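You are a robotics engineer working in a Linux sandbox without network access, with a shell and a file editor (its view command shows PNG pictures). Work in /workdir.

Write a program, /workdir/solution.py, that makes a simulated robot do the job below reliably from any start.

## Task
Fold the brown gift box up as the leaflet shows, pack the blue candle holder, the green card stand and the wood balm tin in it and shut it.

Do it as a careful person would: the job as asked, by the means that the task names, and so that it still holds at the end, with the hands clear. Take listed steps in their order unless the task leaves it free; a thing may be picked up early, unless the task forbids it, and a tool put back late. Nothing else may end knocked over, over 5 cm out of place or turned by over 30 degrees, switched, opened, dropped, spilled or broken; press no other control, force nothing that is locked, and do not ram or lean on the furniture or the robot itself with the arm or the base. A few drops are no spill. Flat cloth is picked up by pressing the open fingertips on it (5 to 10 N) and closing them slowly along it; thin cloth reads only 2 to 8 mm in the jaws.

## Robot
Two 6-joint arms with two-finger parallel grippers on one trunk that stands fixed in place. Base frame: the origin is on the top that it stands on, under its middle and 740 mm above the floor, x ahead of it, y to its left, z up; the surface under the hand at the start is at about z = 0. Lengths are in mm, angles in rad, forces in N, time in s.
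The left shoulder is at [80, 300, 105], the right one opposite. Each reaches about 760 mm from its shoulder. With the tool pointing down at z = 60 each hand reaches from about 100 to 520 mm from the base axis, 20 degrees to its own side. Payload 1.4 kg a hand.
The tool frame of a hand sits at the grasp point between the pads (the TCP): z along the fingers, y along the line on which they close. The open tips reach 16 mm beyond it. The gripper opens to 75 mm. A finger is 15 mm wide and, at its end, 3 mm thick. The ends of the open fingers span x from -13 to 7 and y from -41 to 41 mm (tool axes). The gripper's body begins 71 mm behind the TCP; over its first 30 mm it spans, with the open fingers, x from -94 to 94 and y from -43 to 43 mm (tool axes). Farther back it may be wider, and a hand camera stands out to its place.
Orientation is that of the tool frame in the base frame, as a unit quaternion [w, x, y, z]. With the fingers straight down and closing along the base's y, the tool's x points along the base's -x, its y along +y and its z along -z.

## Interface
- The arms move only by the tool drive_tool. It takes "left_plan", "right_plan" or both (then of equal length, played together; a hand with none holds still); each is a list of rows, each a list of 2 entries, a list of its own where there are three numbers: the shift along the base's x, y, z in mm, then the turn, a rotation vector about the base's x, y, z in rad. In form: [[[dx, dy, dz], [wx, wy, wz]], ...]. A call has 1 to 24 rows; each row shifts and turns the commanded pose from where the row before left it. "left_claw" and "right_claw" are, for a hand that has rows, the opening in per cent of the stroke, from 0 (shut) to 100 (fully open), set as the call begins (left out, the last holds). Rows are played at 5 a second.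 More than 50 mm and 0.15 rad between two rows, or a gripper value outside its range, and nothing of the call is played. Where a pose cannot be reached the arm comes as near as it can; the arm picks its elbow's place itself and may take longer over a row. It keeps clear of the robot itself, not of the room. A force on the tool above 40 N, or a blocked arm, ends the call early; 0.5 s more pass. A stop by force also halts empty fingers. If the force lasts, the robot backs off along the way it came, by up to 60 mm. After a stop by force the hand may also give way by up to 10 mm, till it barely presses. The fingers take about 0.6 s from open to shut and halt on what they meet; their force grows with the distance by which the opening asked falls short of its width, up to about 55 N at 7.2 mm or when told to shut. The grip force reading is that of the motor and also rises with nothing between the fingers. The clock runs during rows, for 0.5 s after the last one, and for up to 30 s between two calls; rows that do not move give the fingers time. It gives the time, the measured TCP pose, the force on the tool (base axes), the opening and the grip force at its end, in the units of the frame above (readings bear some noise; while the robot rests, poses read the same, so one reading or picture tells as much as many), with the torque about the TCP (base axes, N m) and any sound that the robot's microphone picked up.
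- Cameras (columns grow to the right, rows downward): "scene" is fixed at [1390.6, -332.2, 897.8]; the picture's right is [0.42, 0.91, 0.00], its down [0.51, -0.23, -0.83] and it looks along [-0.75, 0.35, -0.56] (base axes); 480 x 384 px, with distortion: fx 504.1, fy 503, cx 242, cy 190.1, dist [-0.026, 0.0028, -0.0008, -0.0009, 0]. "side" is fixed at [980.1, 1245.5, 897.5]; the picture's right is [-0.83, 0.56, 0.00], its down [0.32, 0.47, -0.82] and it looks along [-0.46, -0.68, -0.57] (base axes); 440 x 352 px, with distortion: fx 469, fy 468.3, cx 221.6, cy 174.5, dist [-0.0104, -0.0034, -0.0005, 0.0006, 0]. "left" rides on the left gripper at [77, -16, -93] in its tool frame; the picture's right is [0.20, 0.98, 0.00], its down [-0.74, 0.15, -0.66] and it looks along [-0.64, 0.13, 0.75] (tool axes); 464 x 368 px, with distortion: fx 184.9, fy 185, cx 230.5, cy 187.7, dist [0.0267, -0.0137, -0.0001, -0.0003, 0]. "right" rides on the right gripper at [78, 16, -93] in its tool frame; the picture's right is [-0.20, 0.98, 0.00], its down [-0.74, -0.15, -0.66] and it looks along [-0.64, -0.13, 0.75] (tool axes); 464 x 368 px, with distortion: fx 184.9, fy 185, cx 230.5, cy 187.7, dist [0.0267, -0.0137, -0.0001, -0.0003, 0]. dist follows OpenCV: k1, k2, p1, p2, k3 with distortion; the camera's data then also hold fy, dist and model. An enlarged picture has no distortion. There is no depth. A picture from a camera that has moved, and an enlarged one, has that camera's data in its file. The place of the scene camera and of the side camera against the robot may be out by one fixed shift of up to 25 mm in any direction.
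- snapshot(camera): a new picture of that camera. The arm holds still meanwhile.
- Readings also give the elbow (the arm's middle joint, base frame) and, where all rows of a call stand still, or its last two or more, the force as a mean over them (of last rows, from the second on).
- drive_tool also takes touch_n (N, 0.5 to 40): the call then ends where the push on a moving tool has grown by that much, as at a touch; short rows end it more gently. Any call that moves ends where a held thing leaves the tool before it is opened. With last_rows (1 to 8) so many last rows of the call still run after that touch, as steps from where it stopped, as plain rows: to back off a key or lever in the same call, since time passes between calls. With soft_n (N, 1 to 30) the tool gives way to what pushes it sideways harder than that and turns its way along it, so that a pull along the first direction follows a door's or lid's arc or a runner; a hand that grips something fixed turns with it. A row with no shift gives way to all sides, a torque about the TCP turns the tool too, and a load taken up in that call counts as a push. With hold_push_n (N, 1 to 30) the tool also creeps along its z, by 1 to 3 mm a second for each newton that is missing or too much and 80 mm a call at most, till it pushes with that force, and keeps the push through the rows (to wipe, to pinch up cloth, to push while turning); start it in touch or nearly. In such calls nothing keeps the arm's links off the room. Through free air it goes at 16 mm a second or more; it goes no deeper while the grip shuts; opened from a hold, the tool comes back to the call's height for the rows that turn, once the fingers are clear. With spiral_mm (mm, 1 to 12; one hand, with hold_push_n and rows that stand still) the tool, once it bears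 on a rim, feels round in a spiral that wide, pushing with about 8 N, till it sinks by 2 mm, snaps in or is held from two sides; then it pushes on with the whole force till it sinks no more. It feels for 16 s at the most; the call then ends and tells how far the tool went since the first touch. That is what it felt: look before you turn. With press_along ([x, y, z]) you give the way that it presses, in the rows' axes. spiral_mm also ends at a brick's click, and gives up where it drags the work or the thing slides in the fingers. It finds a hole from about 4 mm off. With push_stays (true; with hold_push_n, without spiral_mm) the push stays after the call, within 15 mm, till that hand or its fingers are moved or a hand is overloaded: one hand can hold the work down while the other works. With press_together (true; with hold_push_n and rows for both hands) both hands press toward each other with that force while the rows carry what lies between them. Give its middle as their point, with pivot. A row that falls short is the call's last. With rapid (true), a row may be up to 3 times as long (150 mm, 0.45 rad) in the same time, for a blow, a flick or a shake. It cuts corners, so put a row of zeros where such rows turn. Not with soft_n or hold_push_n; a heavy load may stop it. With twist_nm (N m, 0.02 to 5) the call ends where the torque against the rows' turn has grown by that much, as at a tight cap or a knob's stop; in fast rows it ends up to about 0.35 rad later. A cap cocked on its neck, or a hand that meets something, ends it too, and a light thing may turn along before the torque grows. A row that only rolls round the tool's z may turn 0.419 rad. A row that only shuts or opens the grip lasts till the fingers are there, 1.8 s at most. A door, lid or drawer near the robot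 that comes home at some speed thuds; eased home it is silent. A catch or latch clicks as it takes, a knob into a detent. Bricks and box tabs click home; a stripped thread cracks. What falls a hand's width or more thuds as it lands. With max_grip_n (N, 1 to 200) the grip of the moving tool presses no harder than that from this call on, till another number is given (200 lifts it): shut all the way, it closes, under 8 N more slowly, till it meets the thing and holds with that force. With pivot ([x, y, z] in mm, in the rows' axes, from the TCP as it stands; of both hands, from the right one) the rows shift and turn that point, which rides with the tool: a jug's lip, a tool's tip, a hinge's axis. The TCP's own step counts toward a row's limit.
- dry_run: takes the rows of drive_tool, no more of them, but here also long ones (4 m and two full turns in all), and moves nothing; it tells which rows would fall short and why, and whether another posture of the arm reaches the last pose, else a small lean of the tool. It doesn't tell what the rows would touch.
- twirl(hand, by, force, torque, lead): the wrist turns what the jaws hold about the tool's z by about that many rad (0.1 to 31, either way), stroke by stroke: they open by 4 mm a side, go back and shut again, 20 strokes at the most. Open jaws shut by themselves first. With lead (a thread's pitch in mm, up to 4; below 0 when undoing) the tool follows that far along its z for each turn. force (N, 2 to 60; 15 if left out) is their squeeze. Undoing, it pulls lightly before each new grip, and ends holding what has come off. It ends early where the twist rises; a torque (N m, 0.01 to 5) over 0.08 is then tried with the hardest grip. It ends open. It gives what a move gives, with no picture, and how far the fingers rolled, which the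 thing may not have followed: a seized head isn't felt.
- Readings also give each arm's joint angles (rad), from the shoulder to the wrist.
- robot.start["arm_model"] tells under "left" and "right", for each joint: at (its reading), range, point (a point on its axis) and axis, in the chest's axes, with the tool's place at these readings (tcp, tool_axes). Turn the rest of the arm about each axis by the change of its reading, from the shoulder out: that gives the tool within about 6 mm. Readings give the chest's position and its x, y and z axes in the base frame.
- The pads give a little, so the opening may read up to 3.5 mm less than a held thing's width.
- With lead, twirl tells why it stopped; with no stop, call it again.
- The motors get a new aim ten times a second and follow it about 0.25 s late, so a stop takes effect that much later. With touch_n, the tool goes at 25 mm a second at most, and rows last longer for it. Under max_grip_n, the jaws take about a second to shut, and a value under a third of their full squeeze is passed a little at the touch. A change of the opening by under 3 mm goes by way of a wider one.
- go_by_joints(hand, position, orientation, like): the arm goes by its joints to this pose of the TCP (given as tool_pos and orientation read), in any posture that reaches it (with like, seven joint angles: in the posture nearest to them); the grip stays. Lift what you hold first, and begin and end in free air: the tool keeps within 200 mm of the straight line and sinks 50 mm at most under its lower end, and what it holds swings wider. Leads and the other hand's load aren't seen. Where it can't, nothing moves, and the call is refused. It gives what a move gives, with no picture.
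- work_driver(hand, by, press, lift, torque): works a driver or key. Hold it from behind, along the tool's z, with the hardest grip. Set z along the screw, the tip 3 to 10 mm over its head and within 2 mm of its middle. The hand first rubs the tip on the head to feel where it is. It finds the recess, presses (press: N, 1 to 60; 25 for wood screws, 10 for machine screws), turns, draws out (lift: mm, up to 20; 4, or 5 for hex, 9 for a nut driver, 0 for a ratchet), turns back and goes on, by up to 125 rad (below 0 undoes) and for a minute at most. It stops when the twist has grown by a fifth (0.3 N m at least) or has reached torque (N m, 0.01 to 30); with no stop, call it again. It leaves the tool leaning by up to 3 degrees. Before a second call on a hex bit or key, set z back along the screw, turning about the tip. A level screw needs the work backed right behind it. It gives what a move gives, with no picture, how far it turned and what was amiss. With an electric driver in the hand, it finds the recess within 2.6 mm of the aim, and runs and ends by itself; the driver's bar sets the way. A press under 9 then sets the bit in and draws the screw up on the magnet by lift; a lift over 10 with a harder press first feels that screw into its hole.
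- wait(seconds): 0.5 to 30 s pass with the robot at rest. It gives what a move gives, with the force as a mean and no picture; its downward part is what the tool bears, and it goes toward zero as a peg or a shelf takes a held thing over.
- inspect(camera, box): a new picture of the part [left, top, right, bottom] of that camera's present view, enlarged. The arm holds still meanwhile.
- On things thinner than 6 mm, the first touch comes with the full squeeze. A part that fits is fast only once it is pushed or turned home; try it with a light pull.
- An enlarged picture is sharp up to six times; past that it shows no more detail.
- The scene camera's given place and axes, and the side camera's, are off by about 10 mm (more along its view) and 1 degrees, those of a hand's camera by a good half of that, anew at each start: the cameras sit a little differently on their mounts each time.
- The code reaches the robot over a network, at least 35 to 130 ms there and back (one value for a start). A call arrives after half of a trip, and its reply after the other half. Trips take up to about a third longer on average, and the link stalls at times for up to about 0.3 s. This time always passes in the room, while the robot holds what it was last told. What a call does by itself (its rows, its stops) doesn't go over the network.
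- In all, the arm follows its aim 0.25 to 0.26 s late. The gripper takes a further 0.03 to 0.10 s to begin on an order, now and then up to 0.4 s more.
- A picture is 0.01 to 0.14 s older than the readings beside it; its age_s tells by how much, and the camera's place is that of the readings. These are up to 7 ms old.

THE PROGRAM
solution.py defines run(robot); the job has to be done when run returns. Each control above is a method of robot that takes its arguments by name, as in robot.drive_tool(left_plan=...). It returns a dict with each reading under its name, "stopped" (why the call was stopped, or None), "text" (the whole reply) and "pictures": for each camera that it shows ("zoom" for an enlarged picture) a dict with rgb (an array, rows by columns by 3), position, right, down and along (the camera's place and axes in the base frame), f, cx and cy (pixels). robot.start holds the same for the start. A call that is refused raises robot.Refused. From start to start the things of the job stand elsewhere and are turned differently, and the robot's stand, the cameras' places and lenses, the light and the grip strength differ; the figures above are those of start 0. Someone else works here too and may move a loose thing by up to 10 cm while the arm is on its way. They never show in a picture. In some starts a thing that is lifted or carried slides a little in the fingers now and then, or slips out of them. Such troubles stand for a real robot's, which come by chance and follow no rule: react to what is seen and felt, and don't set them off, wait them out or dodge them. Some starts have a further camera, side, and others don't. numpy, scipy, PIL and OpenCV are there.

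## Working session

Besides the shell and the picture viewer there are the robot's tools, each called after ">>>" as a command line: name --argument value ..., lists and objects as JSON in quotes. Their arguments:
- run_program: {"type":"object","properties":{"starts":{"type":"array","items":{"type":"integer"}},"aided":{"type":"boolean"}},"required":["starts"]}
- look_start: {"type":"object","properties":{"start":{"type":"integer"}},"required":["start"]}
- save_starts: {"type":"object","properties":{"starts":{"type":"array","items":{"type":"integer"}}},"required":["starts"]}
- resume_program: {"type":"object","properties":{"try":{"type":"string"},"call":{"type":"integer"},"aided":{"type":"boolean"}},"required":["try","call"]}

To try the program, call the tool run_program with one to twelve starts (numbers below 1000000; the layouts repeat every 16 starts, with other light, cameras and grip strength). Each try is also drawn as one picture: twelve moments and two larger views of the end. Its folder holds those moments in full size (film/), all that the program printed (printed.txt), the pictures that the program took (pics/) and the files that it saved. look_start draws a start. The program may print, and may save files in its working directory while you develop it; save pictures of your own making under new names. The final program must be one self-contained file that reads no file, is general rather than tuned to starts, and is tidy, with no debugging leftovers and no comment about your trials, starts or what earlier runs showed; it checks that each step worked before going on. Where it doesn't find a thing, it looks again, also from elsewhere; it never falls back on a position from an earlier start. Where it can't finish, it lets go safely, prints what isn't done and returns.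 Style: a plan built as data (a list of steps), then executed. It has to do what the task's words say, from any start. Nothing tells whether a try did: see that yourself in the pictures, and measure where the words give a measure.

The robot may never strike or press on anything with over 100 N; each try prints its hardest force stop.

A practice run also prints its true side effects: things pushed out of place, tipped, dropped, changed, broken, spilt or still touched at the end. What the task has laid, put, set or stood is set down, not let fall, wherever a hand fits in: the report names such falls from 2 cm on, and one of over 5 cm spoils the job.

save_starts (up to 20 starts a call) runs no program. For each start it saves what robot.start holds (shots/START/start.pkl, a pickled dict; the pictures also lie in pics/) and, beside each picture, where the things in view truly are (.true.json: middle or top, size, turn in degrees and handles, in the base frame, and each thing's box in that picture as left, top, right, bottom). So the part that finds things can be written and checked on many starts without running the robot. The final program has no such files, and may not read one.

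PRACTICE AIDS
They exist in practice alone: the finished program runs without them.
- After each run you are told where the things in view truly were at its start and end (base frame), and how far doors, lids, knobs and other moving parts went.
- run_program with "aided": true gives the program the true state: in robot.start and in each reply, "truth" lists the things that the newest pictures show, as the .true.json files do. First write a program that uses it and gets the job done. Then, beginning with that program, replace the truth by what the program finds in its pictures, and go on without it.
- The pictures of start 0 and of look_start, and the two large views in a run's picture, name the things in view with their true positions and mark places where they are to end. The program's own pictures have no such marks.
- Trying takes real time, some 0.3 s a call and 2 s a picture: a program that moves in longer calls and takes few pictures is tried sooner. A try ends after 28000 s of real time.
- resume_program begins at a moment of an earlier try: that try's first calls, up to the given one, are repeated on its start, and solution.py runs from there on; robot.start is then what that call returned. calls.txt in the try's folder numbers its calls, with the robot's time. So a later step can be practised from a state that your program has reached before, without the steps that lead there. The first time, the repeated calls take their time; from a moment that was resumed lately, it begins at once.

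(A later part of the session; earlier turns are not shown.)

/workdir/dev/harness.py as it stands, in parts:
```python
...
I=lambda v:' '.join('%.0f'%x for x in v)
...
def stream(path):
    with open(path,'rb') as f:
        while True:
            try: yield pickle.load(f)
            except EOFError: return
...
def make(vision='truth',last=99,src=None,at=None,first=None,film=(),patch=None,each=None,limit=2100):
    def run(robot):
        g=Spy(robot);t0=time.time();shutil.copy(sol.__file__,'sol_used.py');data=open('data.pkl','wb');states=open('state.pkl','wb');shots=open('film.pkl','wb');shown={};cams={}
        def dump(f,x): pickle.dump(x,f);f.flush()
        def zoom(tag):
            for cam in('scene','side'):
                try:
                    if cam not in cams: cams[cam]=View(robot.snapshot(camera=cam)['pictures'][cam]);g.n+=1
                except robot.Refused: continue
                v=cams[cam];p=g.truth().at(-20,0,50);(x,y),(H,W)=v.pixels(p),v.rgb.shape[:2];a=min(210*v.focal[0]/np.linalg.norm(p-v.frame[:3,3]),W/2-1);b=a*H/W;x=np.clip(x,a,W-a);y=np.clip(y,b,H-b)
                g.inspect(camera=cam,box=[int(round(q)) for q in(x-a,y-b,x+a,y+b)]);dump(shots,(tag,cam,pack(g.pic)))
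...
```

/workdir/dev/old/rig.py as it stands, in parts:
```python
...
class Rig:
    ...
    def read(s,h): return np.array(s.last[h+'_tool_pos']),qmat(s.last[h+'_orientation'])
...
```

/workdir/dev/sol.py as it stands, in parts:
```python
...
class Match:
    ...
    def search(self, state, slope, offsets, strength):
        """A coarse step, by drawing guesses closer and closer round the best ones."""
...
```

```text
truly, at the start (base frame, mm): brown gift box middle [356.0, 238.0, 2.0], turned 83.0 degrees; blue candle holder middle [323.0, -16.0, 14.0], turned 85.0 degrees; brown gift box inside top [354.0, 239.0, 3.0], turned 83.0 degrees; green card stand middle [408.0, -23.0, 14.0], turned 85.0 degrees; wood balm tin middle [493.0, -29.0, 14.0], turned 85.0 degrees; folded green t-shirt middle [455.0, -245.0, 31.0], turned 91.0 degrees; folded green t-shirt middle [445.0, -249.0, 10.0], turned 89.0 degrees; brown gift box right side middle [370.0, 349.0, 2.0], turned to 0.0 degrees (shut 90.0, open 0.0); brown gift box right front ear middle [476.0, 335.0, 2.0], turned to -0.0 degrees (shut 90.0, open 0.0); brown gift box front wall middle [462.0, 225.0, 2.0], turned to -0.0 degrees (shut 90.0, open 0.0); brown gift box wall top middle [489.0, 222.0, 2.0], turned to -0.0 degrees (shut 90.0, open 0.0); brown gift box inner wall middle [517.0, 218.0, 2.0], turned to 0.0 degrees (shut 90.0, open 0.0); brown gift box right back ear middle [265.0, 361.0, 2.0], turned to 0.0 degrees (shut 90.0, open 0.0); brown gift box back wall middle [251.0, 251.0, 2.0], turned to -0.0 degrees (shut 90.0, open 0.0); blue t-shirt middle [208.0, -283.0, 31.0], its own corners (two of the hem, then the upper outer ends) [[285.0, -276.0, 1.0], [213.0, -286.0, 1.0], [157.0, -182.0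, 1.0], [262.0, -358.0, 1.0]], the middle of its top edge [123.0, -259.0, 5.0], 20% lying open; brown gift box left side middle [343.0, 128.0, 2.0], turned to 0.0 degrees (shut 90.0, open 0.0)
truly, at the end (base frame, mm): brown gift box middle [304.0, 228.0, 2.0], turned -87.0 degrees; blue candle holder middle [277.0, 193.0, 13.0], turned 121.0 degrees; brown gift box inside top [306.0, 229.0, 3.0], turned -87.0 degrees; green card stand middle [301.0, 266.0, 13.0], turned -176.0 degrees; wood balm tin middle [344.0, 197.0, 13.0], turned 120.0 degrees; brown gift box lid middle [309.0, 229.0, 49.0], turned to 90.9 degrees (shut 90.0, open 0.0); brown gift box wall top middle [226.0, 224.0, 51.0], turned to 88.7 degrees (shut 90.0, open 0.0); brown gift box right lid wing middle [311.0, 151.0, 30.0], turned to 103.4 degrees (shut 90.0, open 0.0); brown gift box right side middle [309.0, 142.0, 26.0], turned to 89.3 degrees (shut 90.0, open 0.0); brown gift box lid flap middle [233.0, 224.0, 27.0], turned to 89.4 degrees (shut 90.0, open 0.0); brown gift box inner wall middle [230.0, 224.0, 27.0], turned to 90.4 degrees (shut 90.0, open 0.0); brown gift box right front ear middle [229.0, 166.0, 26.0], turned to 89.6 degrees (shut 90.0, open 0.0); brown gift box front wall middle [223.0, 224.0, 26.0], turned to 89.4 degrees (shut 90.0, open 0.0); brown gift box right back ear middle [386.0, 174.0, 26.0], turned to 89.8 degrees (shut 90.0, open 0.0); blue t-shirt middle [208.0, -283.0, 31.0], its own corners (two of the hem, then the upper outer ends) [[285.0, -276.0, 1.0], [213.0, -286.0, 1.0], [157.0, -182.0, 1.0], [262.0, -358.0, 1.0]], the middle of its top edge [123.0, -259.0, 5.0], 20% lying open; brown gift box back wall middle [386.0, 233.0, 26.0], turned to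 90.3 degrees (shut 90.0, open 0.0)
truly, parts that move: brown gift box right side turns from 90 (shut) to 0 (open) degrees: 0 at the start, 0 to 149.4 on the way, 89.3 at the end; brown gift box right front ear turns from 90 (shut) to 0 (open) degrees: -0 at the start, -27.3 to 159 on the way, 89.6 at the end; brown gift box front wall turns from 90 (shut) to 0 (open) degrees: -0 at the start, -2.3 to 90.6 on the way, 89.4 at the end; brown gift box wall top turns from 90 (shut) to 0 (open) degrees: -0 at the start, -0.2 to 97.6 on the way, 88.7 at the end; brown gift box inner wall turns from 90 (shut) to 0 (open) degrees: 0 at the start, -0.1 to 104.7 on the way, 90.4 at the end; brown gift box right back ear turns from 90 (shut) to 0 (open) degrees: 0 at the start, -27.4 to 172 on the way, 89.8 at the end; brown gift box back wall turns from 90 (shut) to 0 (open) degrees: -0 at the start, -1.3 to 90.5 on the way, 90.3 at the end; brown gift box left side turns from 90 (shut) to 0 (open) degrees: 0 at the start, 0 to 148.8 on the way, 89.3 at the end

start 143: the program ran to its end; ended at 1393 s after 916 calls; force stops 3, the hardest at 40 N; side effects: none; picture: runs/074_start143/film.png
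truly, at the start (base frame, mm): brown gift box middle [369.0, 266.0, 2.0], turned 115.0 degrees; blue candle holder middle [273.0, -15.0, 14.0], turned 88.0 degrees; brown gift box inside top [367.0, 266.0, 3.0], turned 115.0 degrees; green card stand middle [358.0, -17.0, 14.0], turned 88.0 degrees; wood balm tin middle [443.0, -19.0, 14.0], turned 88.0 degrees; folded green t-shirt middle [455.0, -245.0, 31.0], turned 91.0 degrees; folded green t-shirt middle [445.0, -249.0, 10.0], turned 89.0 degrees; brown gift box front wall middle [465.0, 312.0, 2.0], turned to -0.0 degrees (shut 90.0, open 0.0); brown gift box wall top middle [490.0, 324.0, 2.0], turned to -0.0 degrees (shut 90.0, open 0.0); brown gift box right side middle [321.0, 367.0, 2.0], turned to 0.0 degrees (shut 90.0, open 0.0); brown gift box right front ear middle [419.0, 413.0, 2.0], turned to -0.0 degrees (shut 90.0, open 0.0); brown gift box inner wall middle [515.0, 335.0, 2.0], turned to 0.0 degrees (shut 90.0, open 0.0); brown gift box left side middle [416.0, 166.0, 2.0], turned to 0.0 degrees (shut 90.0, open 0.0); brown gift box left front ear middle [513.0, 212.0, 2.0], turned to -0.0 degrees (shut 90.0, open 0.0); brown gift box back wall middle [273.0, 221.0, 2.0], turned to -0.0 degrees (shut 90.0, open 0.0); blue t-shirt middle [208.0, -283.0, 31.0], its own corners (two of the hem, then the upper outer ends) [[285.0, -276.0, 1.0], [213.0, -286.0, 1.0], [157.0, -182.0, 1.0], [262.0, -358.0, 1.0]], the middle of its top edge [123.0, -259.0, 5.0], 20% lying open
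truly, at the end (base frame, mm): brown gift box middle [305.0, 227.0, 2.0], turned -90.0 degrees; blue candle holder middle [278.0, 189.0, 13.0], turned 121.0 degrees; brown gift box inside top [307.0, 227.0, 3.0], turned -90.0 degrees; green card stand middle [305.0, 260.0, 13.0], turned 179.0 degrees; wood balm tin middle [346.0, 190.0, 13.0], turned 134.0 degrees; brown gift box lid middle [310.0, 227.0, 49.0], turned to 90.4 degrees (shut 90.0, open 0.0); brown gift box left lid wing middle [307.0, 309.0, 30.0], turned to 87.8 degrees (shut 90.0, open 0.0); brown gift box left side middle [306.0, 314.0, 26.0], turned to 89.3 degrees (shut 90.0, open 0.0); brown gift box wall top middle [227.0, 227.0, 51.0], turned to 89.1 degrees (shut 90.0, open 0.0); brown gift box left back ear middle [383.0, 286.0, 26.0], turned to 91.6 degrees (shut 90.0, open 0.0); brown gift box left front ear middle [227.0, 285.0, 26.0], turned to 89.6 degrees (shut 90.0, open 0.0); brown gift box lid flap middle [234.0, 227.0, 28.0], turned to 89.9 degrees (shut 90.0, open 0.0); brown gift box inner wall middle [231.0, 227.0, 27.0], turned to 90.1 degrees (shut 90.0, open 0.0); brown gift box back wall middle [387.0, 226.0, 26.0], turned to 90.5 degrees (shut 90.0, open 0.0); blue t-shirt middle [208.0, -283.0, 31.0], its own corners (two of the hem, then the upper outer ends) [[285.0, -276.0, 1.0], [213.0, -286.0, 1.0], [157.0, -182.0, 1.0], [262.0, -358.0, 1.0]], the middle of its top edge [123.0, -259.0, 5.0], 20% lying open; brown gift box front wall middle [223.0, 227.0, 26.0], turned to 89.4 degrees (shut 90.0, open 0.0)
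truly, parts that move: brown gift box front wall turns from 90 (shut) to 0 (open) degrees: -0 at the start, -1.5 to 90.6 on the way, 89.4 at the end; brown gift box wall top turns from 90 (shut) to 0 (open) degrees: -0 at the start, -0.2 to 98.4 on the way, 89.1 at the end; brown gift box right side turns from 90 (shut) to 0 (open) degrees: 0 at the start, 0 to 149.3 on the way, 89.2 at the end; brown gift box right front ear turns from 90 (shut) to 0 (open) degrees: -0 at the start, -27.1 to 160.9 on the way, 89.6 at the end; brown gift box inner wall turns from 90 (shut) to 0 (open) degrees: 0 at the start, -0.2 to 110.9 on the way, 90.1 at the end; brown gift box left side turns from 90 (shut) to 0 (open) degrees: 0 at the start, 0 to 149.1 on the way, 89.3 at the end; brown gift box left front ear turns from 90 (shut) to 0 (open) degrees: -0 at the start, -26.2 to 163.5 on the way, 89.6 at the end; brown gift box back wall turns from 90 (shut) to 0 (open) degrees: -0 at the start, -1.3 to 90.5 on the way, 90.5 at the end

start 146: the program ran to its end; ended at 1301 s after 831 calls; force stops 0; side effects: none; picture: runs/074_start146/film.png
truly, at the start (base frame, mm): brown gift box middle [465.0, 265.0, 2.0], turned 89.0 degrees; blue candle holder middle [344.0, -30.0, 14.0], turned -102.0 degrees; brown gift box inside top [463.0, 265.0, 3.0], turned 89.0 degrees; green card stand middle [261.0, -12.0, 14.0], turned -102.0 degrees; wood balm tin middle [178.0, 6.0, 14.0], turned -102.0 degrees; folded green t-shirt middle [455.0, -245.0, 31.0], turned 91.0 degrees; folded green t-shirt middle [445.0, -249.0, 10.0], turned 89.0 degrees; brown gift box back wall middle [359.0, 268.0, 2.0], turned to -0.0 degrees (shut 90.0, open 0.0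); brown gift box right back ear middle [362.0, 379.0, 2.0], turned to 0.0 degrees (shut 90.0, open 0.0); brown gift box right side middle [467.0, 376.0, 2.0], turned to 0.0 degrees (shut 90.0, open 0.0); brown gift box lid middle [258.0, 270.0, 2.0], turned to 0.0 degrees (shut 90.0, open 0.0); brown gift box left back ear middle [357.0, 157.0, 2.0], turned to 0.0 degrees (shut 90.0, open 0.0); brown gift box left side middle [462.0, 154.0, 2.0], turned to 0.0 degrees (shut 90.0, open 0.0); brown gift box right lid wing middle [257.0, 371.0, 2.0], turned to 0.0 degrees (shut 90.0, open 0.0); blue t-shirt middle [208.0, -283.0, 31.0], its own corners (two of the hem, then the upper outer ends) [[285.0, -276.0, 1.0], [213.0, -286.0, 1.0], [157.0, -182.0, 1.0], [262.0, -358.0, 1.0]], the middle of its top edge [123.0, -259.0, 5.0], 20% lying open; brown gift box front wall middle [571.0, 263.0, 2.0], turned to -0.0 degrees (shut 90.0, open 0.0)
truly, at the end (base frame, mm): brown gift box middle [292.0, 222.0, 2.0], turned -88.0 degrees; blue candle holder middle [266.0, 188.0, 13.0], turned -60.0 degrees; brown gift box inside top [294.0, 222.0, 3.0], turned -88.0 degrees; green card stand middle [293.0, 256.0, 13.0], turned 2.0 degrees; wood balm tin middle [334.0, 189.0, 13.0], turned -39.0 degrees; brown gift box lid middle [297.0, 222.0, 50.0], turned to 90.4 degrees (shut 90.0, open 0.0); brown gift box wall top middle [213.0, 220.0, 51.0], turned to 89.1 degrees (shut 90.0, open 0.0); brown gift box left lid wing middle [291.0, 305.0, 31.0], turned to 87.7 degrees (shut 90.0, open 0.0); brown gift box left side middle [289.0, 309.0, 26.0], turned to 89.2 degrees (shut 90.0, open 0.0); brown gift box lid flap middle [221.0, 220.0, 29.0], turned to 89.9 degrees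 (shut 90.0, open 0.0); brown gift box inner wall middle [217.0, 220.0, 27.0], turned to 90.0 degrees (shut 90.0, open 0.0); blue t-shirt middle [208.0, -283.0, 31.0], its own corners (two of the hem, then the upper outer ends) [[285.0, -276.0, 1.0], [213.0, -286.0, 1.0], [157.0, -182.0, 1.0], [262.0, -358.0, 1.0]], the middle of its top edge [123.0, -259.0, 5.0], 20% lying open; brown gift box left front ear middle [212.0, 277.0, 26.0], turned to 89.6 degrees (shut 90.0, open 0.0); brown gift box front wall middle [210.0, 220.0, 26.0], turned to 89.4 degrees (shut 90.0, open 0.0); brown gift box left back ear middle [368.0, 284.0, 26.0], turned to 90.3 degrees (shut 90.0, open 0.0); brown gift box back wall middle [373.0, 225.0, 26.0], turned to 90.2 degrees (shut 90.0, open 0.0)
truly, parts that move: brown gift box back wall turns from 90 (shut) to 0 (open) degrees: -0 at the start, -1.6 to 90.5 on the way, 90.2 at the end; brown gift box right back ear turns from 90 (shut) to 0 (open) degrees: 0 at the start, -26.9 to 172 on the way, 90.6 at the end; brown gift box right side turns from 90 (shut) to 0 (open) degrees: 0 at the start, 0 to 149.2 on the way, 89.2 at the end; brown gift box lid turns from 90 (shut) to 0 (open) degrees: 0 at the start, -0.8 to 90.4 on the way, 90.4 at the end; brown gift box left back ear turns from 90 (shut) to 0 (open) degrees: 0 at the start, -23.6 to 172 on the way, 90.3 at the end; brown gift box left side turns from 90 (shut) to 0 (open) degrees: 0 at the start, 0 to 148.4 on the way, 89.2 at the end; brown gift box right lid wing turns from 90 (shut) to 0 (open) degrees: 0 at the start, 0 to 172 on the way, 103.4 at the end; brown gift box front wall turns from 90 (shut) to 0 (open) degrees: -0 at the start, -2.5 to 90.6 on the way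, 89.4 at the end

start 150: the program ran to its end; ended at 1471 s after 942 calls; force stops 2, the hardest at 40 N; side effects: none; picture: runs/074_start150/film.png
truly, at the start (base frame, mm): brown gift box middle [295.0, 245.0, 2.0], turned 108.0 degrees; brown gift box inside top [294.0, 245.0, 3.0], turned 108.0 degrees; green card stand middle [395.0, -38.0, 14.0], turned 92.0 degrees; wood balm tin middle [480.0, -35.0, 14.0], turned 92.0 degrees; brown gift box front wall middle [397.0, 278.0, 2.0], turned to 0.0 degrees (shut 90.0, open 0.0); brown gift box wall top middle [423.0, 286.0, 2.0], turned to -0.0 degrees (shut 90.0, open 0.0); brown gift box inner wall middle [449.0, 294.0, 2.0], turned to -0.0 degrees (shut 90.0, open 0.0); folded green t-shirt middle [455.0, -245.0, 31.0], turned 91.0 degrees; folded green t-shirt middle [445.0, -249.0, 10.0], turned 89.0 degrees; brown gift box right front ear middle [364.0, 384.0, 2.0], turned to 0.0 degrees (shut 90.0, open 0.0); brown gift box left front ear middle [431.0, 172.0, 2.0], turned to 0.0 degrees (shut 90.0, open 0.0); brown gift box right side middle [262.0, 351.0, 2.0], turned to 0.0 degrees (shut 90.0, open 0.0); brown gift box left side middle [329.0, 139.0, 2.0], turned to 0.0 degrees (shut 90.0, open 0.0); blue t-shirt middle [208.0, -283.0, 31.0], its own corners (two of the hem, then the upper outer ends) [[285.0, -276.0, 1.0], [213.0, -286.0, 1.0], [157.0, -182.0, 1.0], [262.0, -358.0, 1.0]], the middle of its top edge [123.0, -259.0, 5.0], 20% lying open; brown gift box back wall middle [194.0, 213.0, 2.0], turned to 0.0 degrees (shut 90.0, open 0.0); brown gift box right back ear middle [161.0, 319.0, 2.0], turned to 0.0 degrees (shut 90.0, open 0.0)
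truly, at the end (base frame, mm): brown gift box middle [313.0, 218.0, 2.0], turned -87.0 degrees; brown gift box inside top [315.0, 218.0, 3.0], turned -87.0 degrees; green card stand middle [308.0, 255.0, 13.0], turned -179.0 degrees; wood balm tin middle [350.0, 186.0, 13.0], turned 141.0 degrees; brown gift box lid middle [318.0, 218.0, 49.0], turned to 90.9 degrees (shut 90.0, open 0.0); brown gift box wall top middle [235.0, 213.0, 51.0], turned to 89.4 degrees (shut 90.0, open 0.0); brown gift box right lid wing middle [319.0, 140.0, 31.0], turned to 103.4 degrees (shut 90.0, open 0.0); brown gift box lid flap middle [242.0, 213.0, 28.0], turned to 89.3 degrees (shut 90.0, open 0.0); brown gift box right front ear middle [238.0, 156.0, 26.0], turned to 89.6 degrees (shut 90.0, open 0.0); brown gift box right side middle [318.0, 131.0, 26.0], turned to 89.3 degrees (shut 90.0, open 0.0); brown gift box inner wall middle [238.0, 213.0, 26.0], turned to 89.8 degrees (shut 90.0, open 0.0); brown gift box front wall middle [231.0, 213.0, 26.0], turned to 89.4 degrees (shut 90.0, open 0.0); brown gift box left front ear middle [231.0, 270.0, 26.0], turned to 89.6 degrees (shut 90.0, open 0.0); blue t-shirt middle [208.0, -283.0, 31.0], its own corners (two of the hem, then the upper outer ends) [[285.0, -276.0, 1.0], [213.0, -286.0, 1.0], [157.0, -182.0, 1.0], [262.0, -358.0, 1.0]], the middle of its top edge [123.0, -259.0, 5.0], 20% lying open; brown gift box right back ear middle [395.0, 163.0, 26.0], turned to 89.7 degrees (shut 90.0, open 0.0); folded green t-shirt middle [455.0, -245.0, 31.0], turned 91.0 degrees
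truly, parts that move: brown gift box front wall turns from 90 (shut) to 0 (open) degrees: 0 at the start, -2.8 to 90.6 on the way, 89.4 at the end; brown gift box wall top turns from 90 (shut) to 0 (open) degrees: -0 at the start, -0.2 to 98.4 on the way, 89.4 at the end; brown gift box inner wall turns from 90 (shut) to 0 (open) degrees: -0 at the start, -0.2 to 104.7 on the way, 89.8 at the end; brown gift box right front ear turns from 90 (shut) to 0 (open) degrees: 0 at the start, -28.1 to 161.2 on the way, 89.6 at the end; brown gift box left front ear turns from 90 (shut) to 0 (open) degrees: 0 at the start, -25.2 to 163 on the way, 89.6 at the end; brown gift box right side turns from 90 (shut) to 0 (open) degrees: 0 at the start, -0.1 to 150 on the way, 89.3 at the end; brown gift box left side turns from 90 (shut) to 0 (open) degrees: 0 at the start, 0 to 148.8 on the way, 89.3 at the end; brown gift box back wall turns from 90 (shut) to 0 (open) degrees: 0 at the start, -1.4 to 90.5 on the way, 90.2 at the end

start 151: the program ran to its end; ended at 1289 s after 788 calls; force stops 0; side effects: none; picture: runs/074_start151/film.png
truly, at the start (base frame, mm): brown gift box middle [322.0, 235.0, 2.0], turned 97.0 degrees; blue candle holder middle [290.0, -27.0, 14.0], turned 91.0 degrees; brown gift box inside top [320.0, 234.0, 3.0], turned 97.0 degrees; green card stand middle [375.0, -25.0, 14.0], turned 91.0 degrees; wood balm tin middle [460.0, -24.0, 14.0], turned 91.0 degrees; folded green t-shirt middle [455.0, -245.0, 31.0], turned 91.0 degrees; folded green t-shirt middle [445.0, -249.0, 10.0], turned 89.0 degrees; brown gift box front wall middle [427.0, 248.0, 2.0], turned to -0.0 degrees (shut 90.0, open 0.0); brown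 gift box right front ear middle [414.0, 358.0, 2.0], turned to -0.0 degrees (shut 90.0, open 0.0); brown gift box wall top middle [455.0, 252.0, 2.0], turned to -0.0 degrees (shut 90.0, open 0.0); brown gift box inner wall middle [482.0, 255.0, 2.0], turned to 0.0 degrees (shut 90.0, open 0.0); brown gift box right side middle [308.0, 345.0, 2.0], turned to 0.0 degrees (shut 90.0, open 0.0); blue t-shirt middle [208.0, -283.0, 31.0], its own corners (two of the hem, then the upper outer ends) [[285.0, -276.0, 1.0], [213.0, -286.0, 1.0], [157.0, -182.0, 1.0], [262.0, -358.0, 1.0]], the middle of its top edge [123.0, -259.0, 5.0], 20% lying open; brown gift box left front ear middle [443.0, 138.0, 2.0], turned to -0.0 degrees (shut 90.0, open 0.0); brown gift box left side middle [336.0, 124.0, 2.0], turned to 0.0 degrees (shut 90.0, open 0.0); brown gift box back wall middle [217.0, 221.0, 2.0], turned to -0.0 degrees (shut 90.0, open 0.0)
truly, at the end (base frame, mm): brown gift box middle [303.0, 216.0, 2.0], turned -88.0 degrees; blue candle holder middle [278.0, 183.0, 13.0], turned 122.0 degrees; brown gift box inside top [305.0, 216.0, 3.0], turned -88.0 degrees; green card stand middle [302.0, 251.0, 13.0], turned -177.0 degrees; wood balm tin middle [345.0, 185.0, 13.0], turned 126.0 degrees; brown gift box lid middle [308.0, 216.0, 49.0], turned to 90.4 degrees (shut 90.0, open 0.0); brown gift box wall top middle [225.0, 213.0, 51.0], turned to 89.6 degrees (shut 90.0, open 0.0); brown gift box right lid wing middle [308.0, 139.0, 31.0], turned to 103.4 degrees (shut 90.0, open 0.0); brown gift box lid flap middle [232.0, 213.0, 28.0], turned to 89.9 degrees (shut 90.0, open 0.0); brown gift box inner wall middle [229.0, 213.0, 26.0], turned to 89.5 degrees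 (shut 90.0, open 0.0); brown gift box front wall middle [221.0, 213.0, 26.0], turned to 89.4 degrees (shut 90.0, open 0.0); brown gift box right front ear middle [227.0, 155.0, 26.0], turned to 89.6 degrees (shut 90.0, open 0.0); brown gift box right side middle [307.0, 129.0, 26.0], turned to 89.2 degrees (shut 90.0, open 0.0); blue t-shirt middle [208.0, -283.0, 31.0], its own corners (two of the hem, then the upper outer ends) [[285.0, -276.0, 1.0], [213.0, -286.0, 1.0], [157.0, -182.0, 1.0], [262.0, -358.0, 1.0]], the middle of its top edge [123.0, -259.0, 5.0], 20% lying open; brown gift box left front ear middle [222.0, 270.0, 26.0], turned to 89.6 degrees (shut 90.0, open 0.0); brown gift box left lid wing middle [301.0, 299.0, 30.0], turned to 87.8 degrees (shut 90.0, open 0.0)
truly, parts that move: brown gift box front wall turns from 90 (shut) to 0 (open) degrees: -0 at the start, -2.1 to 90.7 on the way, 89.4 at the end; brown gift box right front ear turns from 90 (shut) to 0 (open) degrees: -0 at the start, -27.5 to 159.4 on the way, 89.6 at the end; brown gift box wall top turns from 90 (shut) to 0 (open) degrees: -0 at the start, -0.2 to 98.4 on the way, 89.6 at the end; brown gift box inner wall turns from 90 (shut) to 0 (open) degrees: 0 at the start, -0.2 to 106.1 on the way, 89.5 at the end; brown gift box right side turns from 90 (shut) to 0 (open) degrees: 0 at the start, 0 to 149.5 on the way, 89.2 at the end; brown gift box left front ear turns from 90 (shut) to 0 (open) degrees: -0 at the start, -21.4 to 164.7 on the way, 89.6 at the end; brown gift box left side turns from 90 (shut) to 0 (open) degrees: 0 at the start, 0 to 147.4 on the way, 89.3 at the end; brown gift box back wall turns from 90 (shut) to 0 (open) degrees: -0 at the start, -1.7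 to 90.5 on the way, 90.5 at the end
```

```bash
cd /workdir; sed -i 's/| grep -v "^  draw"/| grep -v "^  draw\\|sight .* 1 .*None"/' e; ./e 074; grep draw runs/074_start147/out.txt | cut -c7-140
```

```text
== runs/074_start138 steps: 0 1x2 3 4x2 5 6 7 8 9 10 12 14 15 16 17x2 18x2 19x3 20 21 22 23 24 
  sight 643 blue candle holder 1 243 -17 14 0.66 -2 -2
23 pack n726 | 330 213 -171  ERR -0 -1 0 {'flap': -13}
  glance 742 0.62 225  ERR 3 -4 1 {'flap': -7}
  glance 755 0.65 328  ERR -1 -2 0 {'flap': -7, 'w+': 9}
  glance 760 0.59 305  ERR 3 -1 1 {'flap': -7, 'w+': 9}
  glance 769 0.62 223  ERR 0 -1 1 {'flap': -7, 'w+': 8}
  share 794 0.50 285  ERR -1 -1 0 {'w-': 18}
  share 801 0.57 700  ERR -1 0 0 {'be+': -10, 'be-': -13, 'w-': 18}
24 bring n801 | 318 219 -178 back=90 flap=90 lid=90 w+=103 w-=88 ERR -1 0 0 {'be+': -10, 'be-': -13, 'w-': 18}
DONE
real 1985 cpu 78
== runs/074_start141 steps: 0 1x3 3 4x2 5 6 7 8 9 10 12 14 15 16 17x2 18x3 19x3 20 21 22 23 24 
  glance 807 0.65 309  ERR 1 2 0 {'w-': 13}
24 bring n846 | 315 219 -176 back=90 flap=90 lid=90 w+=103 w-=88 ERR -0 1 -0 {'w+': -10, 'w-': 18}
DONE
real 2185 cpu 73
== runs/074_start142 steps: 0 1x2 3 4x4 5 6 7 8 9 10 12 14 15 16 17x2 18x3 19x2 20 21 22x2 23 24 25 
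  !! 155 crease:992 (left hand):  40 N 
  !! 203 crease:992 (left hand):  40 N 
12 roll n458 | 376 343 -105 be+=73 be-=74 front=90 fe+=90 fe-=90 inner=90 s+=89 s-=89 top=89 ERR -1 -0 -0 {'be-': 13}
  > pack the green card stand: the left hand missed the green card stand
  glance 852 0.62 293  ERR 1 0 1 {'w-': 14}
  glance 857 0.60 302  ERR 0 -1 -0 {'w-': 11}
24 bring n891 | 304 228 -177 back=90 flap=90 lid=90 w+=103 w-=88 ERR 8 -1 0 {'back': 9, 'lid': -11, 'flap': -17, 'w+': -7, 'w-': 18}
25 press n915 | 304 228 -177  ERR -1 -2 0 {'w-': 17}
DONE
real 2169 cpu 77
== runs/074_start143 steps: 0 1x4 3 4x4 5 6 7 8 9 10 12 14 15 16 17x2 18x3 19x2 20 21 22 23 24 
  !! 95 crease:992 (left hand):  40 N 
  !! 125 crease:992 (left hand):  40 N 
  !! 216 crease:993 (left hand):  40 N 
  share 909 0.52 313  ERR -1 -3 -1 {'flap': 7, 'w-': 15}
24 bring n916 | 305 227 -180 back=90 flap=90 lid=90 w+=103 w-=88 ERR -1 -2 -0 {'flap': -16, 'be+': -10, 'w-': 15}
DONE
real 2161 cpu 80
== runs/074_start144 steps: 0 1x2 3x2 4x2 5 6 7 8 9 10 12 14 15 16 17x2 18x3 19x2 20 21 22 23 24 
  glance 787 0.71 409  ERR -2 0 -0 {'w-': 19}
  glance 792 0.53 304  ERR -2 -1 -1 {'w-': 15}
  share 826 0.56 373  ERR -2 1 -1 {'w+': -11}
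24 bring n826 | 293 212 -174 back=90 flap=90 lid=90 w+=103 w-=88 ERR -2 1 -1 {'w+': -11}
DONE
real 2085 cpu 71
== runs/074_start146 steps: 0 1x2 3 4x2 5 6 7 8 9 10 12 14 15 16 17x2 18x3 19x2 20 21 22 23 24 
7 turn n257 | 360 325 -103 be+=84 ERR -2 -1 1 {'be-': 7}
  glance 755 0.64 230  ERR 2 -5 0 {'flap': -7}
  share 817 0.53 306  ERR -1 -2 0 {'w+': -7, 'w-': 19}
  share 824 0.50 512  ERR -1 -2 -0 {'flap': -19, 'w-': 15}
  share 831 0.53 762  ERR -1 -2 0 {'flap': -19, 'w+': -8}
24 bring n831 | 292 222 -178 back=90 be-=90 flap=90 lid=90 w+=103 w-=88 ERR -1 -2 0 {'flap': -19, 'w+': -8}
DONE
real 2058 cpu 85
== runs/074_start147 steps: 0 1x2 2 3 4x4 5 6 7 8 9 10 12 14 16 17x2 18x2 19x2 20 21 22 23 24 
  !! 192 crease:992 (left hand):  40 N 
  !! 240 crease:992 (left hand):  40 N 
  glance 829 0.70 316  ERR -2 0 0 {'w-': 11}
  share 868 0.58 342  ERR -1 -2 1 {'w+': -7, 'w-': -10}
24 bring n868 | 313 220 -180 back=90 be-=90 flap=90 lid=90 w+=103 w-=88 ERR -1 -2 1 {'w+': -7, 'w-': -10}
DONE
real 2886 cpu 69
== runs/074_start150 steps: 0 1x4 3 4x4 5 6 7 8 9 10 12 14 15 16 17x2 18x3 19x3 20 21 22 23 24 25 
  !! 187 crease:992 (left hand):  40 N 
  !! 217 crease:992 (left hand):  40 N 
17 crease n572 | 245 223 -143 w+=26 ERR -2 -4 0 {}
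20 raise n757 | 329 207 -172 back=19 ERR -2 -0 0 {'flap': -13}
21 pack n788 | 329 207 -172  ERR -2 -1 0 {'flap': -15}
22 pack n819 | 329 207 -172  ERR -1 -0 0 {'flap': -17}
  sight 829 wood balm tin 1 472 -26 14 0.80 7 1
23 pack n850 | 329 207 -172  ERR -1 -0 0 {'flap': -19}
  share 918 0.56 329  ERR -2 -5 1 {'w+': -9, 'w-': 18}
24 bring n918 | 313 218 -177 back=90 flap=90 lid=90 w+=103 w-=88 ERR -2 -5 1 {'w+': -9, 'w-': 18}
  share 942 0.57 376  ERR -2 -3 1 {'w-': 16}
25 press n942 | 313 218 -177  ERR -2 -3 1 {'w-': 16}
DONE
real 2391 cpu 80
== runs/074_start151 steps: 0 1x2 3 4x2 5 6 7 8 9 10 12 14 15 16 17x2 18x2 19x2 20 21 22 23 24 
23 pack n720 | 316 210 -173  ERR -1 -1 1 {'flap': -13}
  glance 749 0.70 320  ERR 2 4 2 {}
  glance 754 0.68 307  ERR -0 -4 1 {}
24 bring n788 | 303 216 -178 back=90 flap=90 lid=90 w+=103 w-=88 ERR -2 -1 1 {'w+': -9, 'w-': 11}
DONE
real 1994 cpu 65
== runs/074_start163 steps: 0 1x2 2 3 4x2 5 6 7 8 9 10 12 14 15 16 17x4 18x2 19x3 20 21 22 23 24 
  !! 154 draw_out:1088 left hand : row 1 (row 1: the arm can't take that pose from this
  > free the blank from what lies on it: left hand out of reach
12 roll n453 | 389 336 -103 be+=69 be-=72 front=90 fe+=90 fe-=90 inner=90 s+=90 s-=89 top=89 ERR -1 1 0 {'be-': 15}
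  !! 523 crease:992 (left hand):  40 N 
  !! 553 crease:992 (left hand):  40 N 
23 pack n840 | 324 212 -171  ERR -1 -0 0 {'flap': -13}
  glance 869 0.61 302  ERR 0 0 1 {'w-': 14}
  glance 874 0.54 273  ERR -2 2 1 {'w-': 12}
24 bring n908 | 305 221 -177 back=90 flap=90 lid=90 w+=103 w-=88 ERR -1 -2 0 {'flap': -12, 'w+': -8, 'w-': 19}
DONE
real 2897 cpu 73
 139 213 draw_out:1080 <genexpr>:1080 L 6 2 2 F 3 -1 4 o7 R -9 5 3 F -8 -2 0 o2 | 293 266 10 t2 flap=- [-112.0, 272.0, 28.0]
 140 214 draw_out:1080 <genexpr>:1080 L 7 2 2 F 6 -1 3 o7 R -8 5 4 F -10 -2 -1 o2 | 296 267 10 t2 back=- [-111.0, 271.0, 28.0]
 141 216 draw_out:1080 <genexpr>:1080 L -2 1 1 F 6 -0 1 o7 R 2 1 3 F -8 -2 0 o2 | 313 264 10 t1 s-=64 [-116.0, 271.0, 28.0]
 142 217 draw_out:1080 <genexpr>:1080 L -3 1 2 F 8 -1 1 o7 R 2 1 4 F -13 -2 -1 o2 | 317 265 10 t1 flap=- [-116.0, 271.0, 28.0]
 143 218 draw_out:1080 <genexpr>:1080 L -3 -1 2 F 9 -2 0 o7 R 1 0 4 F -12 1 -1 o2 | 319 265 10 t1 flap=- [-116.0, 270.0, 28.0]
 144 220 draw_out:1080 <genexpr>:1080 L -3 -2 3 F 13 -2 0 o7 R 2 2 5 F -15 2 -0 o2 | 321 267 10 t2 flap=- [-115.0, 269.0, 28.0]
 145 221 draw_out:1080 <genexpr>:1080 L -3 -3 3 F 15 -2 -0 o7 R 1 2 6 F -13 7 1 o2 | 323 268 11 t2 back=- [-115.0, 269.0, 28.0]
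 146 222 draw_out:1080 <genexpr>:1080 L -73 -13 8 F -0 -1 1 o6 R 69 -9 28 F -2 -3 0 o2 | 429 267 -1 t11 back= [-172.0, 260.0, 31.0]
 147 226 draw_out:1081 pull:1064 L -12 2 1 F -3 1 6 o6 R 2 1 2 F -5 -3 2 o2 | 358 266 7 s-=65 [-123.0, 267.0, 27.0]
```

```bash
cd /workdir; ./t 074_start163 144 160; sed -n 988,994p dev/sol.py; ./t 074_start143 91 130; grep -h "crease:992" runs/074*/trace.txt | awk '{print $11}' | sort -n | tr '\n' ' '; echo; grep -h "crease:993" runs/074*/trace.txt | awk '{print $11}' | sort -n | tr '\n' ' '
```

```text
144 206 draw_out:1080 <genexpr>:1080 L -2 0 3 F 10 -2 2 o6 R 0 0 5 F -11 4 -0 o2 | 315 263 11 t2 
145 207 draw_out:1080 <genexpr>:1080 L -1 -1 3 F 10 -2 2 o6 R 0 1 4 F -10 6 1 o2 | 317 265 11 t2 
146 209 draw_out:1080 <genexpr>:1080 L -61 -11 6 F 2 0 -1 o5 R 61 -9 23 F -2 -2 1 o2 | 412 264 1 t10 back=5
147 212 draw_out:1081 :1064 L -11 1 2 F -3 1 5 o5 R 2 0 2 F -4 -5 -1 o2 | 356 264 7 t1 back=-1 flap=0 lid=-0
148 213 draw_out:1086 :813 R 0 -0 -2 F -1 -1 -1 o2 | 357 264 7 t2 
149 214 draw_out:1086 :814 R 1 1 -2 F -0 -0 -1 o25 | 357 264 7 
150 216 draw_out:1086 :815 R 2 1 -0 F 3 4 1 o25 | 357 264 7 
151 216 draw_out:1086 :817 R 1 0 -2 F -3 -2 -1 o25 | 357 264 7 
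152 220 draw_out:1087 :802 R 3 -0 2 F 1 -1 2 o74 | 357 264 7 
153 220 draw_out:1087 :803 L -10 1 1 F -3 -0 7 o5 R 0 -0 -0 F 3 -0 1 o74 | 357 264 7 
154 222 draw_out:1088 L -13 1 2 F 1 0 0 o30 | 357 264 7  left hand out of reach, approached as far as the arm : row 1 (row 1: the arm can't take that pose from 
155 223 let_go:1121 :813 L 9 -2 -2 F -2 -0 1 o30 | 357 264 7 
156 224 let_go:1121 :814 L 10 -1 -4 F -0 -0 -1 o51 | 357 264 7 
157 226 let_go:1121 :815 L 12 -0 -4 F 1 -0 -1 o51 | 357 264 7 
158 226 let_go:1121 :817 L 12 -1 -3 F -0 -0 -1 o51 | 357 264 7 
159 227 let_go:1122 :813 R 1 0 -0 F -2 -1 -2 o74 | 357 264 7 
160 228 let_go:1122 :814 R 1 -0 -0 F -3 0 -2 o74 | 357 264 7 
        hands.swing(LEFT, at(-2.5, span + 7, 66), span + 7)
        hands.move(LEFT, at(-2.5, span + 7, 5), pace=20)
        hands.settle(LEFT)
        hands.move(LEFT, at(-2.5, span + 7), force=down, pace=4)
        hands.move(LEFT, *[at(-2.5, w) for w in np.linspace(span, width, 4)], force=down, claw=0, max_grip_n=30)
        hands.move(LEFT, *[at(angle, width) for angle in stages(0, 25, 4)], force=down)
        back = 25
91 117 crease:988 L 0 0 0 F -2 1 0 o61 | 369 266 25 
92 118 crease:989 L -0 0 2 F -2 1 0 o61 | 369 266 25 
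93 120 crease:990 :796 L -0 -0 -0 F -1 1 -0 o61 | 369 266 25 
94 121 crease:991 L 1 0 -3 F 3 -3 23 o61 | 369 266 25 
95 123 crease:992 L 2 -4 -1 F 1 -0 5 o49 | 369 266 25  stopped in row 4 (left hand): the force on the tool passed its limit at 40 N (the readings are from after
96 124 let_go:1121 :813 L -0 1 -2 F -2 2 -1 o50 | 368 267 25 
97 125 let_go:1121 :814 L -0 1 -4 F -0 1 -1 o72 | 368 267 25 
98 126 let_go:1121 :815 L 0 2 -5 F -0 1 -1 o72 | 368 267 25 
99 127 let_go:1121 :817 L 0 2 -4 F -2 1 -0 o72 | 368 267 25 
100 128 let_go:1122 :813 R 1 -0 0 F -1 1 -3 o75 | 368 267 25 
101 129 let_go:1122 :814 R 1 -0 0 F -1 1 -1 o75 | 368 267 25 
102 130 let_go:1122 :815 R 1 -1 -1 F 1 0 -2 o75 | 368 267 25 
103 132 let_go:1124 :802 L -0 2 -4 F 4 -1 2 o72 | 368 267 25 
104 133 let_go:1124 :803 L 1 1 0 F -2 0 -1 o72 R 1 -1 -1 F 0 0 -1 o75 | 368 267 25 
105 134 let_go:1126 :1118 R -1 0 1 F 1 -0 1 o75 | 368 267 25 
106 135 let_go:1126 :1118 L 1 1 0 F -2 -0 -1 o72 R -1 1 0 F -1 -1 1 o75 | 368 267 25 
121 154 crease:988 L -1 2 1 F -2 2 -2 o61 | 368 267 25 
122 155 crease:989 L 1 1 1 F 1 0 1 o61 | 368 267 25 
123 157 crease:990 :796 L 0 -0 1 F -1 1 -2 o61 | 368 267 25 
124 158 crease:991 L 0 -0 -3 F 2 -2 22 o61 | 368 267 25 
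125 160 crease:992 L 1 -5 -0 F 4 -3 7 o42 | 367 269 26 s-=2 stopped in row 4 (left hand): the force on the tool passed its limit at 40 N (the readings are from 
126 162 let_go:1121 :813 L 0 1 -3 F 0 -0 1 o44 | 366 269 26 
127 163 let_go:1121 :814 L -0 1 -5 F 1 -1 -1 o66 | 366 269 26 
128 164 let_go:1121 :815 L 1 1 -5 F -2 2 -1 o66 | 366 269 26 
129 165 let_go:1121 :817 L 0 1 -4 F -0 0 -1 o66 | 366 269 26 
130 166 let_go:1122 :813 R 1 -0 -1 F -1 1 -2 o75 | 366 269 26 
the the the the the the the the the the 3 4 5 5 5 5 6 7 7 10 15 17 17 18 18 18 18 19 19 19 19 19 19 19 20 20 20 20 20 20 20 21 21 21 21 21 21 21 21 21 21 21 21 21 21 21 21 21 21 21 21 21 21 22 22 22 22 22 22 22 22 22 22 22 22 22 22 22 22 22 22 22 22 22 22 22 22 22 22 22 22 22 22 22 22 22 22 22 22 22 22 22 23 23 23 23 23 23 23 23 23 23 23 23 23 23 24 24 24 24 24 24 24 24 24 24 24 24 24 24 24 25 25 25 25 
the 4 4 10 12 13 13 14 14 14 15 15 16 16 16 16 17 17 17 17 17 18 18 18 18 18 18 18 18 18 19 19 19 19 19 19 19 20 20 20 20 20 20 20 20 20 20 20 20 20 20 20 20 20 20 20 20 21 21 21 21 21 21 21 21 21 21 21 21 21 21 21 21 22 22 22 22 22 22 22 22 22 22 22 22 22 22 22 22 22 22 22 22 23 23 23 23 23 23 23 23 23 23 23 23 23 24 24 24 24 24 24 24 25 25 25 
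```

```bash
cd /workdir; python3 - <<'E'
import glob,re,numpy as np
rows=[]
for f in sorted(glob.glob('runs/06[6-9]*/trace.txt')+glob.glob('runs/074*/trace.txt')):
    src=open(f.replace('trace.txt','sol_used.py')).read().split('\n')
    n=[i+1 for i,l in enumerate(src) if 'at(-2.5, span + 7), force=down' in l]
    if not n: continue
    n=n[0];L=[l for l in open(f) if l[0]!='#']
    for i,l in enumerate(L):
        if f'crease:{n} ' in l and 'stopped' not in l:
            w=l.split();o=int(w[11][1:]);w2=L[i+1].split();w3=L[i+2].split()
            k='stop' if 'limit' in L[i+1]+L[i+2] else 'slip' if not any(f'crease:{n+5} ' in x for x in L[i+2:i+7]) else 'ok'
            rows.append((f[5:17],o,int(w[10]),int(w[6]),int(w2[11][1:]),k))
for name,sel in(('side first',lambda r:r[1]>=60),('side 2nd',lambda r:54<r[1]<60),('wing/flap first',lambda r:52<=r[1]<=54),('later',lambda r:r[1]<52)):
    for k in('ok','slip','stop'):
        R=[r for r in rows if sel(r) and r[5]==k]
        if R: print(name,k,len(R),'F %.1f sd %.1f'%(np.mean([r[2] for r in R]),np.std([r[2] for r in R])),'z %.1f'%np.mean([r[3] for r in R]),'closed by %.1f'%np.mean([r[1]-r[4] for r in R]))
for F in range(15,29):
    R=[r[5] for r in rows if r[2]==F and r[1]>=52];print(F,R.count('ok'),R.count('slip'),R.count('stop'),end=' | ')
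E
```

```text
side first ok 83 F 21.4 sd 1.7 z -2.9 closed by 16.0
side first slip 1 F 20.0 sd 0.0 z -2.0 closed by 20.0
side first stop 15 F 21.5 sd 1.4 z -2.7 closed by 13.9
side 2nd ok 81 F 21.5 sd 1.6 z -3.0 closed by 20.7
side 2nd slip 3 F 20.3 sd 2.5 z -2.7 closed by 16.7
side 2nd stop 10 F 22.1 sd 0.8 z -3.1 closed by 17.1
wing/flap first ok 121 F 21.1 sd 1.9 z -3.0 closed by 15.4
wing/flap first slip 1 F 16.0 sd 0.0 z -2.0 closed by 18.0
wing/flap first stop 11 F 21.5 sd 1.6 z -2.8 closed by 13.3
later ok 157 F 20.6 sd 2.2 z -2.9 closed by 20.5
later stop 1 F 24.0 sd 0.0 z -4.0 closed by 9.0
15 0 0 0 | 16 1 1 0 | 17 9 1 0 | 18 16 0 2 | 19 17 0 2 | 20 36 1 1 | 21 53 1 6 | 22 79 0 17 | 23 50 1 7 | 24 23 0 1 | 25 1 0 0 | 26 0 0 0 | 27 0 0 0 | 28 0 0 0 | 
```

```bash
cd /workdir; python3 - <<'E'
import glob,re,numpy as np,sys
sys.path.insert(0,'dev')
from harness import *
n=0
for f in sorted(glob.glob('runs/06[3-9]*/trace.txt')+glob.glob('runs/074*/trace.txt')):
    last=None;n+=1
    for l in open(f):
        m=re.search(r'\| (-?\d+) (-?\d+) (-?\d+)',l)
        if l[0]=='#' or not m: continue
        p=np.array(m.groups(),float)
        if last is not None and np.hypot(*(p-last)[:2])>28 and not re.search('bring|draw_out|raise_back',l): print(f[5:17],l[:60].strip(),last,p)
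        last=p
print(n)
for d in sorted(glob.glob('runs/06[6-9]*')+glob.glob('runs/074*')):
    P={}
    try:
      for e in stream(d+'/data.pkl'):
        for k in('blue candle holder','green card stand','wood balm tin','grey order tray'):
            if k in e['things']:
                c=np.array(e['things'][k]['centre']);q=P.setdefault(k,[c])
                if np.linalg.norm(c-q[-1])>6 and c[1]<130: q.append(c)
    except Exception as x: print(d,x)
    o={k:[I(c) for c in v] for k,v in P.items() if len(v)>1}
    if o: print(d[5:],o)
E
```

```text
063_start12/ 332 566 roll_front:945 R -1 -1 -3 F -2 1 -0 o0 | 340 362 -99 [336. 322. -96.] [340. 362. -99.]
063_start12/ 388 654 roll_front:945 R -1 -1 -5 F -3 -0 -0 o0 | 375 370 -1 [ 366.  342. -111.] [ 375.  370. -111.]
063_start12/ 389 656 roll_front:946 R 12 -0 -24 F 2 0 1 o0 | 383 397 -112 [ 375.  370. -111.] [ 383.  397. -112.]
064_start3/t 774 1213 let_go:879 park:648 L 1 -4 -4 F 5 -2 -3 o75 | 274 3 [ 270.  232. -129.] [ 274.  331. -123.]
064_start3/t 776 1214 let_go:881 unpin:873 R 1 0 2 F 0 0 1 o75 | 294 339 [ 282.  306. -121.] [ 294.  339. -123.]
064_start3/t 778 1217 look:728 L -2 -0 1 F -1 -0 1 o75 | 273 142 -110 t11 [ 295.  334. -124.] [ 273.  142. -110.]
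064_start3/t 794 1242 look:728 L 1 0 -1 F -0 1 -1 o75 | 463 154 -55 t14 b [409.   2. -51.] [463. 154. -55.]
064_start3/t 812 1268 let_go:879 park:648 L -1 -4 -5 F -1 -4 -1 o75 | 566 [412. 150. -32.] [566. 322. -48.]
064_start3/t 816 1274 look:728 L 0 -1 0 F 2 1 1 o75 | 488 213 -22 t5 lid= [571. 331. -42.] [488. 213. -22.]
064_start3/t 817 1275 look:730 align:669 L 0 -1 0 F -1 -1 1 o75 R -0 -1 0 [488. 213. -22.] [463. 191. -12.]
064_start3/t 820 1280 look:728 L 0 -2 -0 F -1 -2 -1 o75 | 567 234 -6 t10 [463. 191. -12.] [567. 234.  -6.]
064_start3/t 829 1291 let_go:879 park:648 L -1 -5 -0 F 0 -0 -1 o75 | 617 [569. 231. -10.] [617. 327. -40.]
064_start3/t 833 1296 look:728 L 2 -2 0 F 4 -2 1 o75 | 625 75 -22 t16 [622. 333. -42.] [625.  75. -22.]
064_start3/t 837 1303 look:728 L -2 -1 -1 F 2 -0 1 o75 | 638 103 -32 t20 [626.  75. -25.] [638. 103. -32.]
064_start3/t 846 1314 let_go:879 park:648 L 1 -1 -0 F -1 -2 -2 o75 | 676 [662. 129. -38.] [676. 338. -46.]
064_start3/t 850 1320 look:728 L 2 1 2 F -5 -0 -3 o75 | 699 116 -20 t58 l [676. 338. -46.] [699. 116. -20.]
064_start3/t 854 1326 look:728 L 0 0 1 F -5 -1 -4 o75 | 642 139 -8 t81 [700. 116. -20.] [642. 139.  -8.]
064_start8/t 408 649 roll_front:1010 drive_tabs:1028 L 3 -0 -0 F 0 2 0 o8 [ 377.  327. -104.] [ 352.  345. -104.]
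065_start6/t 685 1048 let_go:891 let_go:661 R -0 -0 -2 F -2 -3 -1 o28 | 2 [ 298.  223. -178.] [296. 195. 175.]
065_start6/t 691 1060 look:728 L -2 -1 0 F -3 1 1 o75 | 239 118 152 back= [295. 195. 174.] [239. 118. 152.]
066_start107 789 1218 let_go:1049 let_go:786 R -0 -0 -4 F -1 -2 -2 o27 | [ 293.  219. -172.] [ 287.  185. -172.]
066_start107 791 1222 let_go:1051 park:773 L 4 -2 -0 F 3 1 -2 o75 | 311 1 [ 281.  185. -175.] [311. 188. 168.]
067_start125 587 924 crease:962 L 7 -11 7 F -3 4 32 o2 | 214 244 -139 w-= [ 237.  223. -139.] [ 214.  244. -139.]
068_start130 923 1479 let_go:1065 park:782 L 4 0 -4 F 2 1 -0 o75 | 329 27 [ 301.  232. -172.] [ 329.  274. -178.]
068_start130 927 1486 look:902 views_of:881 L -2 0 -1 F -2 1 1 o75 | 333 [ 329.  274. -178.] [333. 237. 165.]
068_start139 591 958 crease:976 L -15 -5 6 F 3 0 28 o2 | 280 254 -145 fla [ 252.  233. -145.] [ 280.  254. -145.]
074_start142 653 1015 crease:999 L -12 -3 7 F 5 1 30 o2 | 257 245 -143 fl [ 227.  228. -143.] [ 257.  245. -143.]
074_start143 709 1092 crease:999 L -11 -0 3 F 7 -2 27 o2 | 273 248 -146 f [ 239.  227. -145.] [ 273.  248. -146.]
57
066_start106 {'wood balm tin': ['422 -40 14', '387 -26 14']}
067_start121 {'green card stand': ['417 -16 14', '390 -9 14']}
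068_start129 {'wood balm tin': ['209 -3 14', '294 23 14']}
068_start135 {'blue candle holder': ['290 -27 14', '271 4 14']}
068_start136 {'blue candle holder': ['200 2 14', '200 -9 14'], 'green card stand': ['283 -18 14', '283 -27 14'], 'wood balm tin': ['366 -38 14', '366 -46 14'], 'grey order tray': ['283 -18 6', '283 -29 6']}
068_start139 {'blue candle holder': ['275 -37 14', '307 -61 14']}
069_start128 {'blue candle holder': ['334 -29 14', '326 -55 14']}
074_start141 {'wood balm tin': ['498 -34 14', '421 -45 14']}
074_start142 {'green card stand': ['408 -23 14', '337 -21 14']}
```

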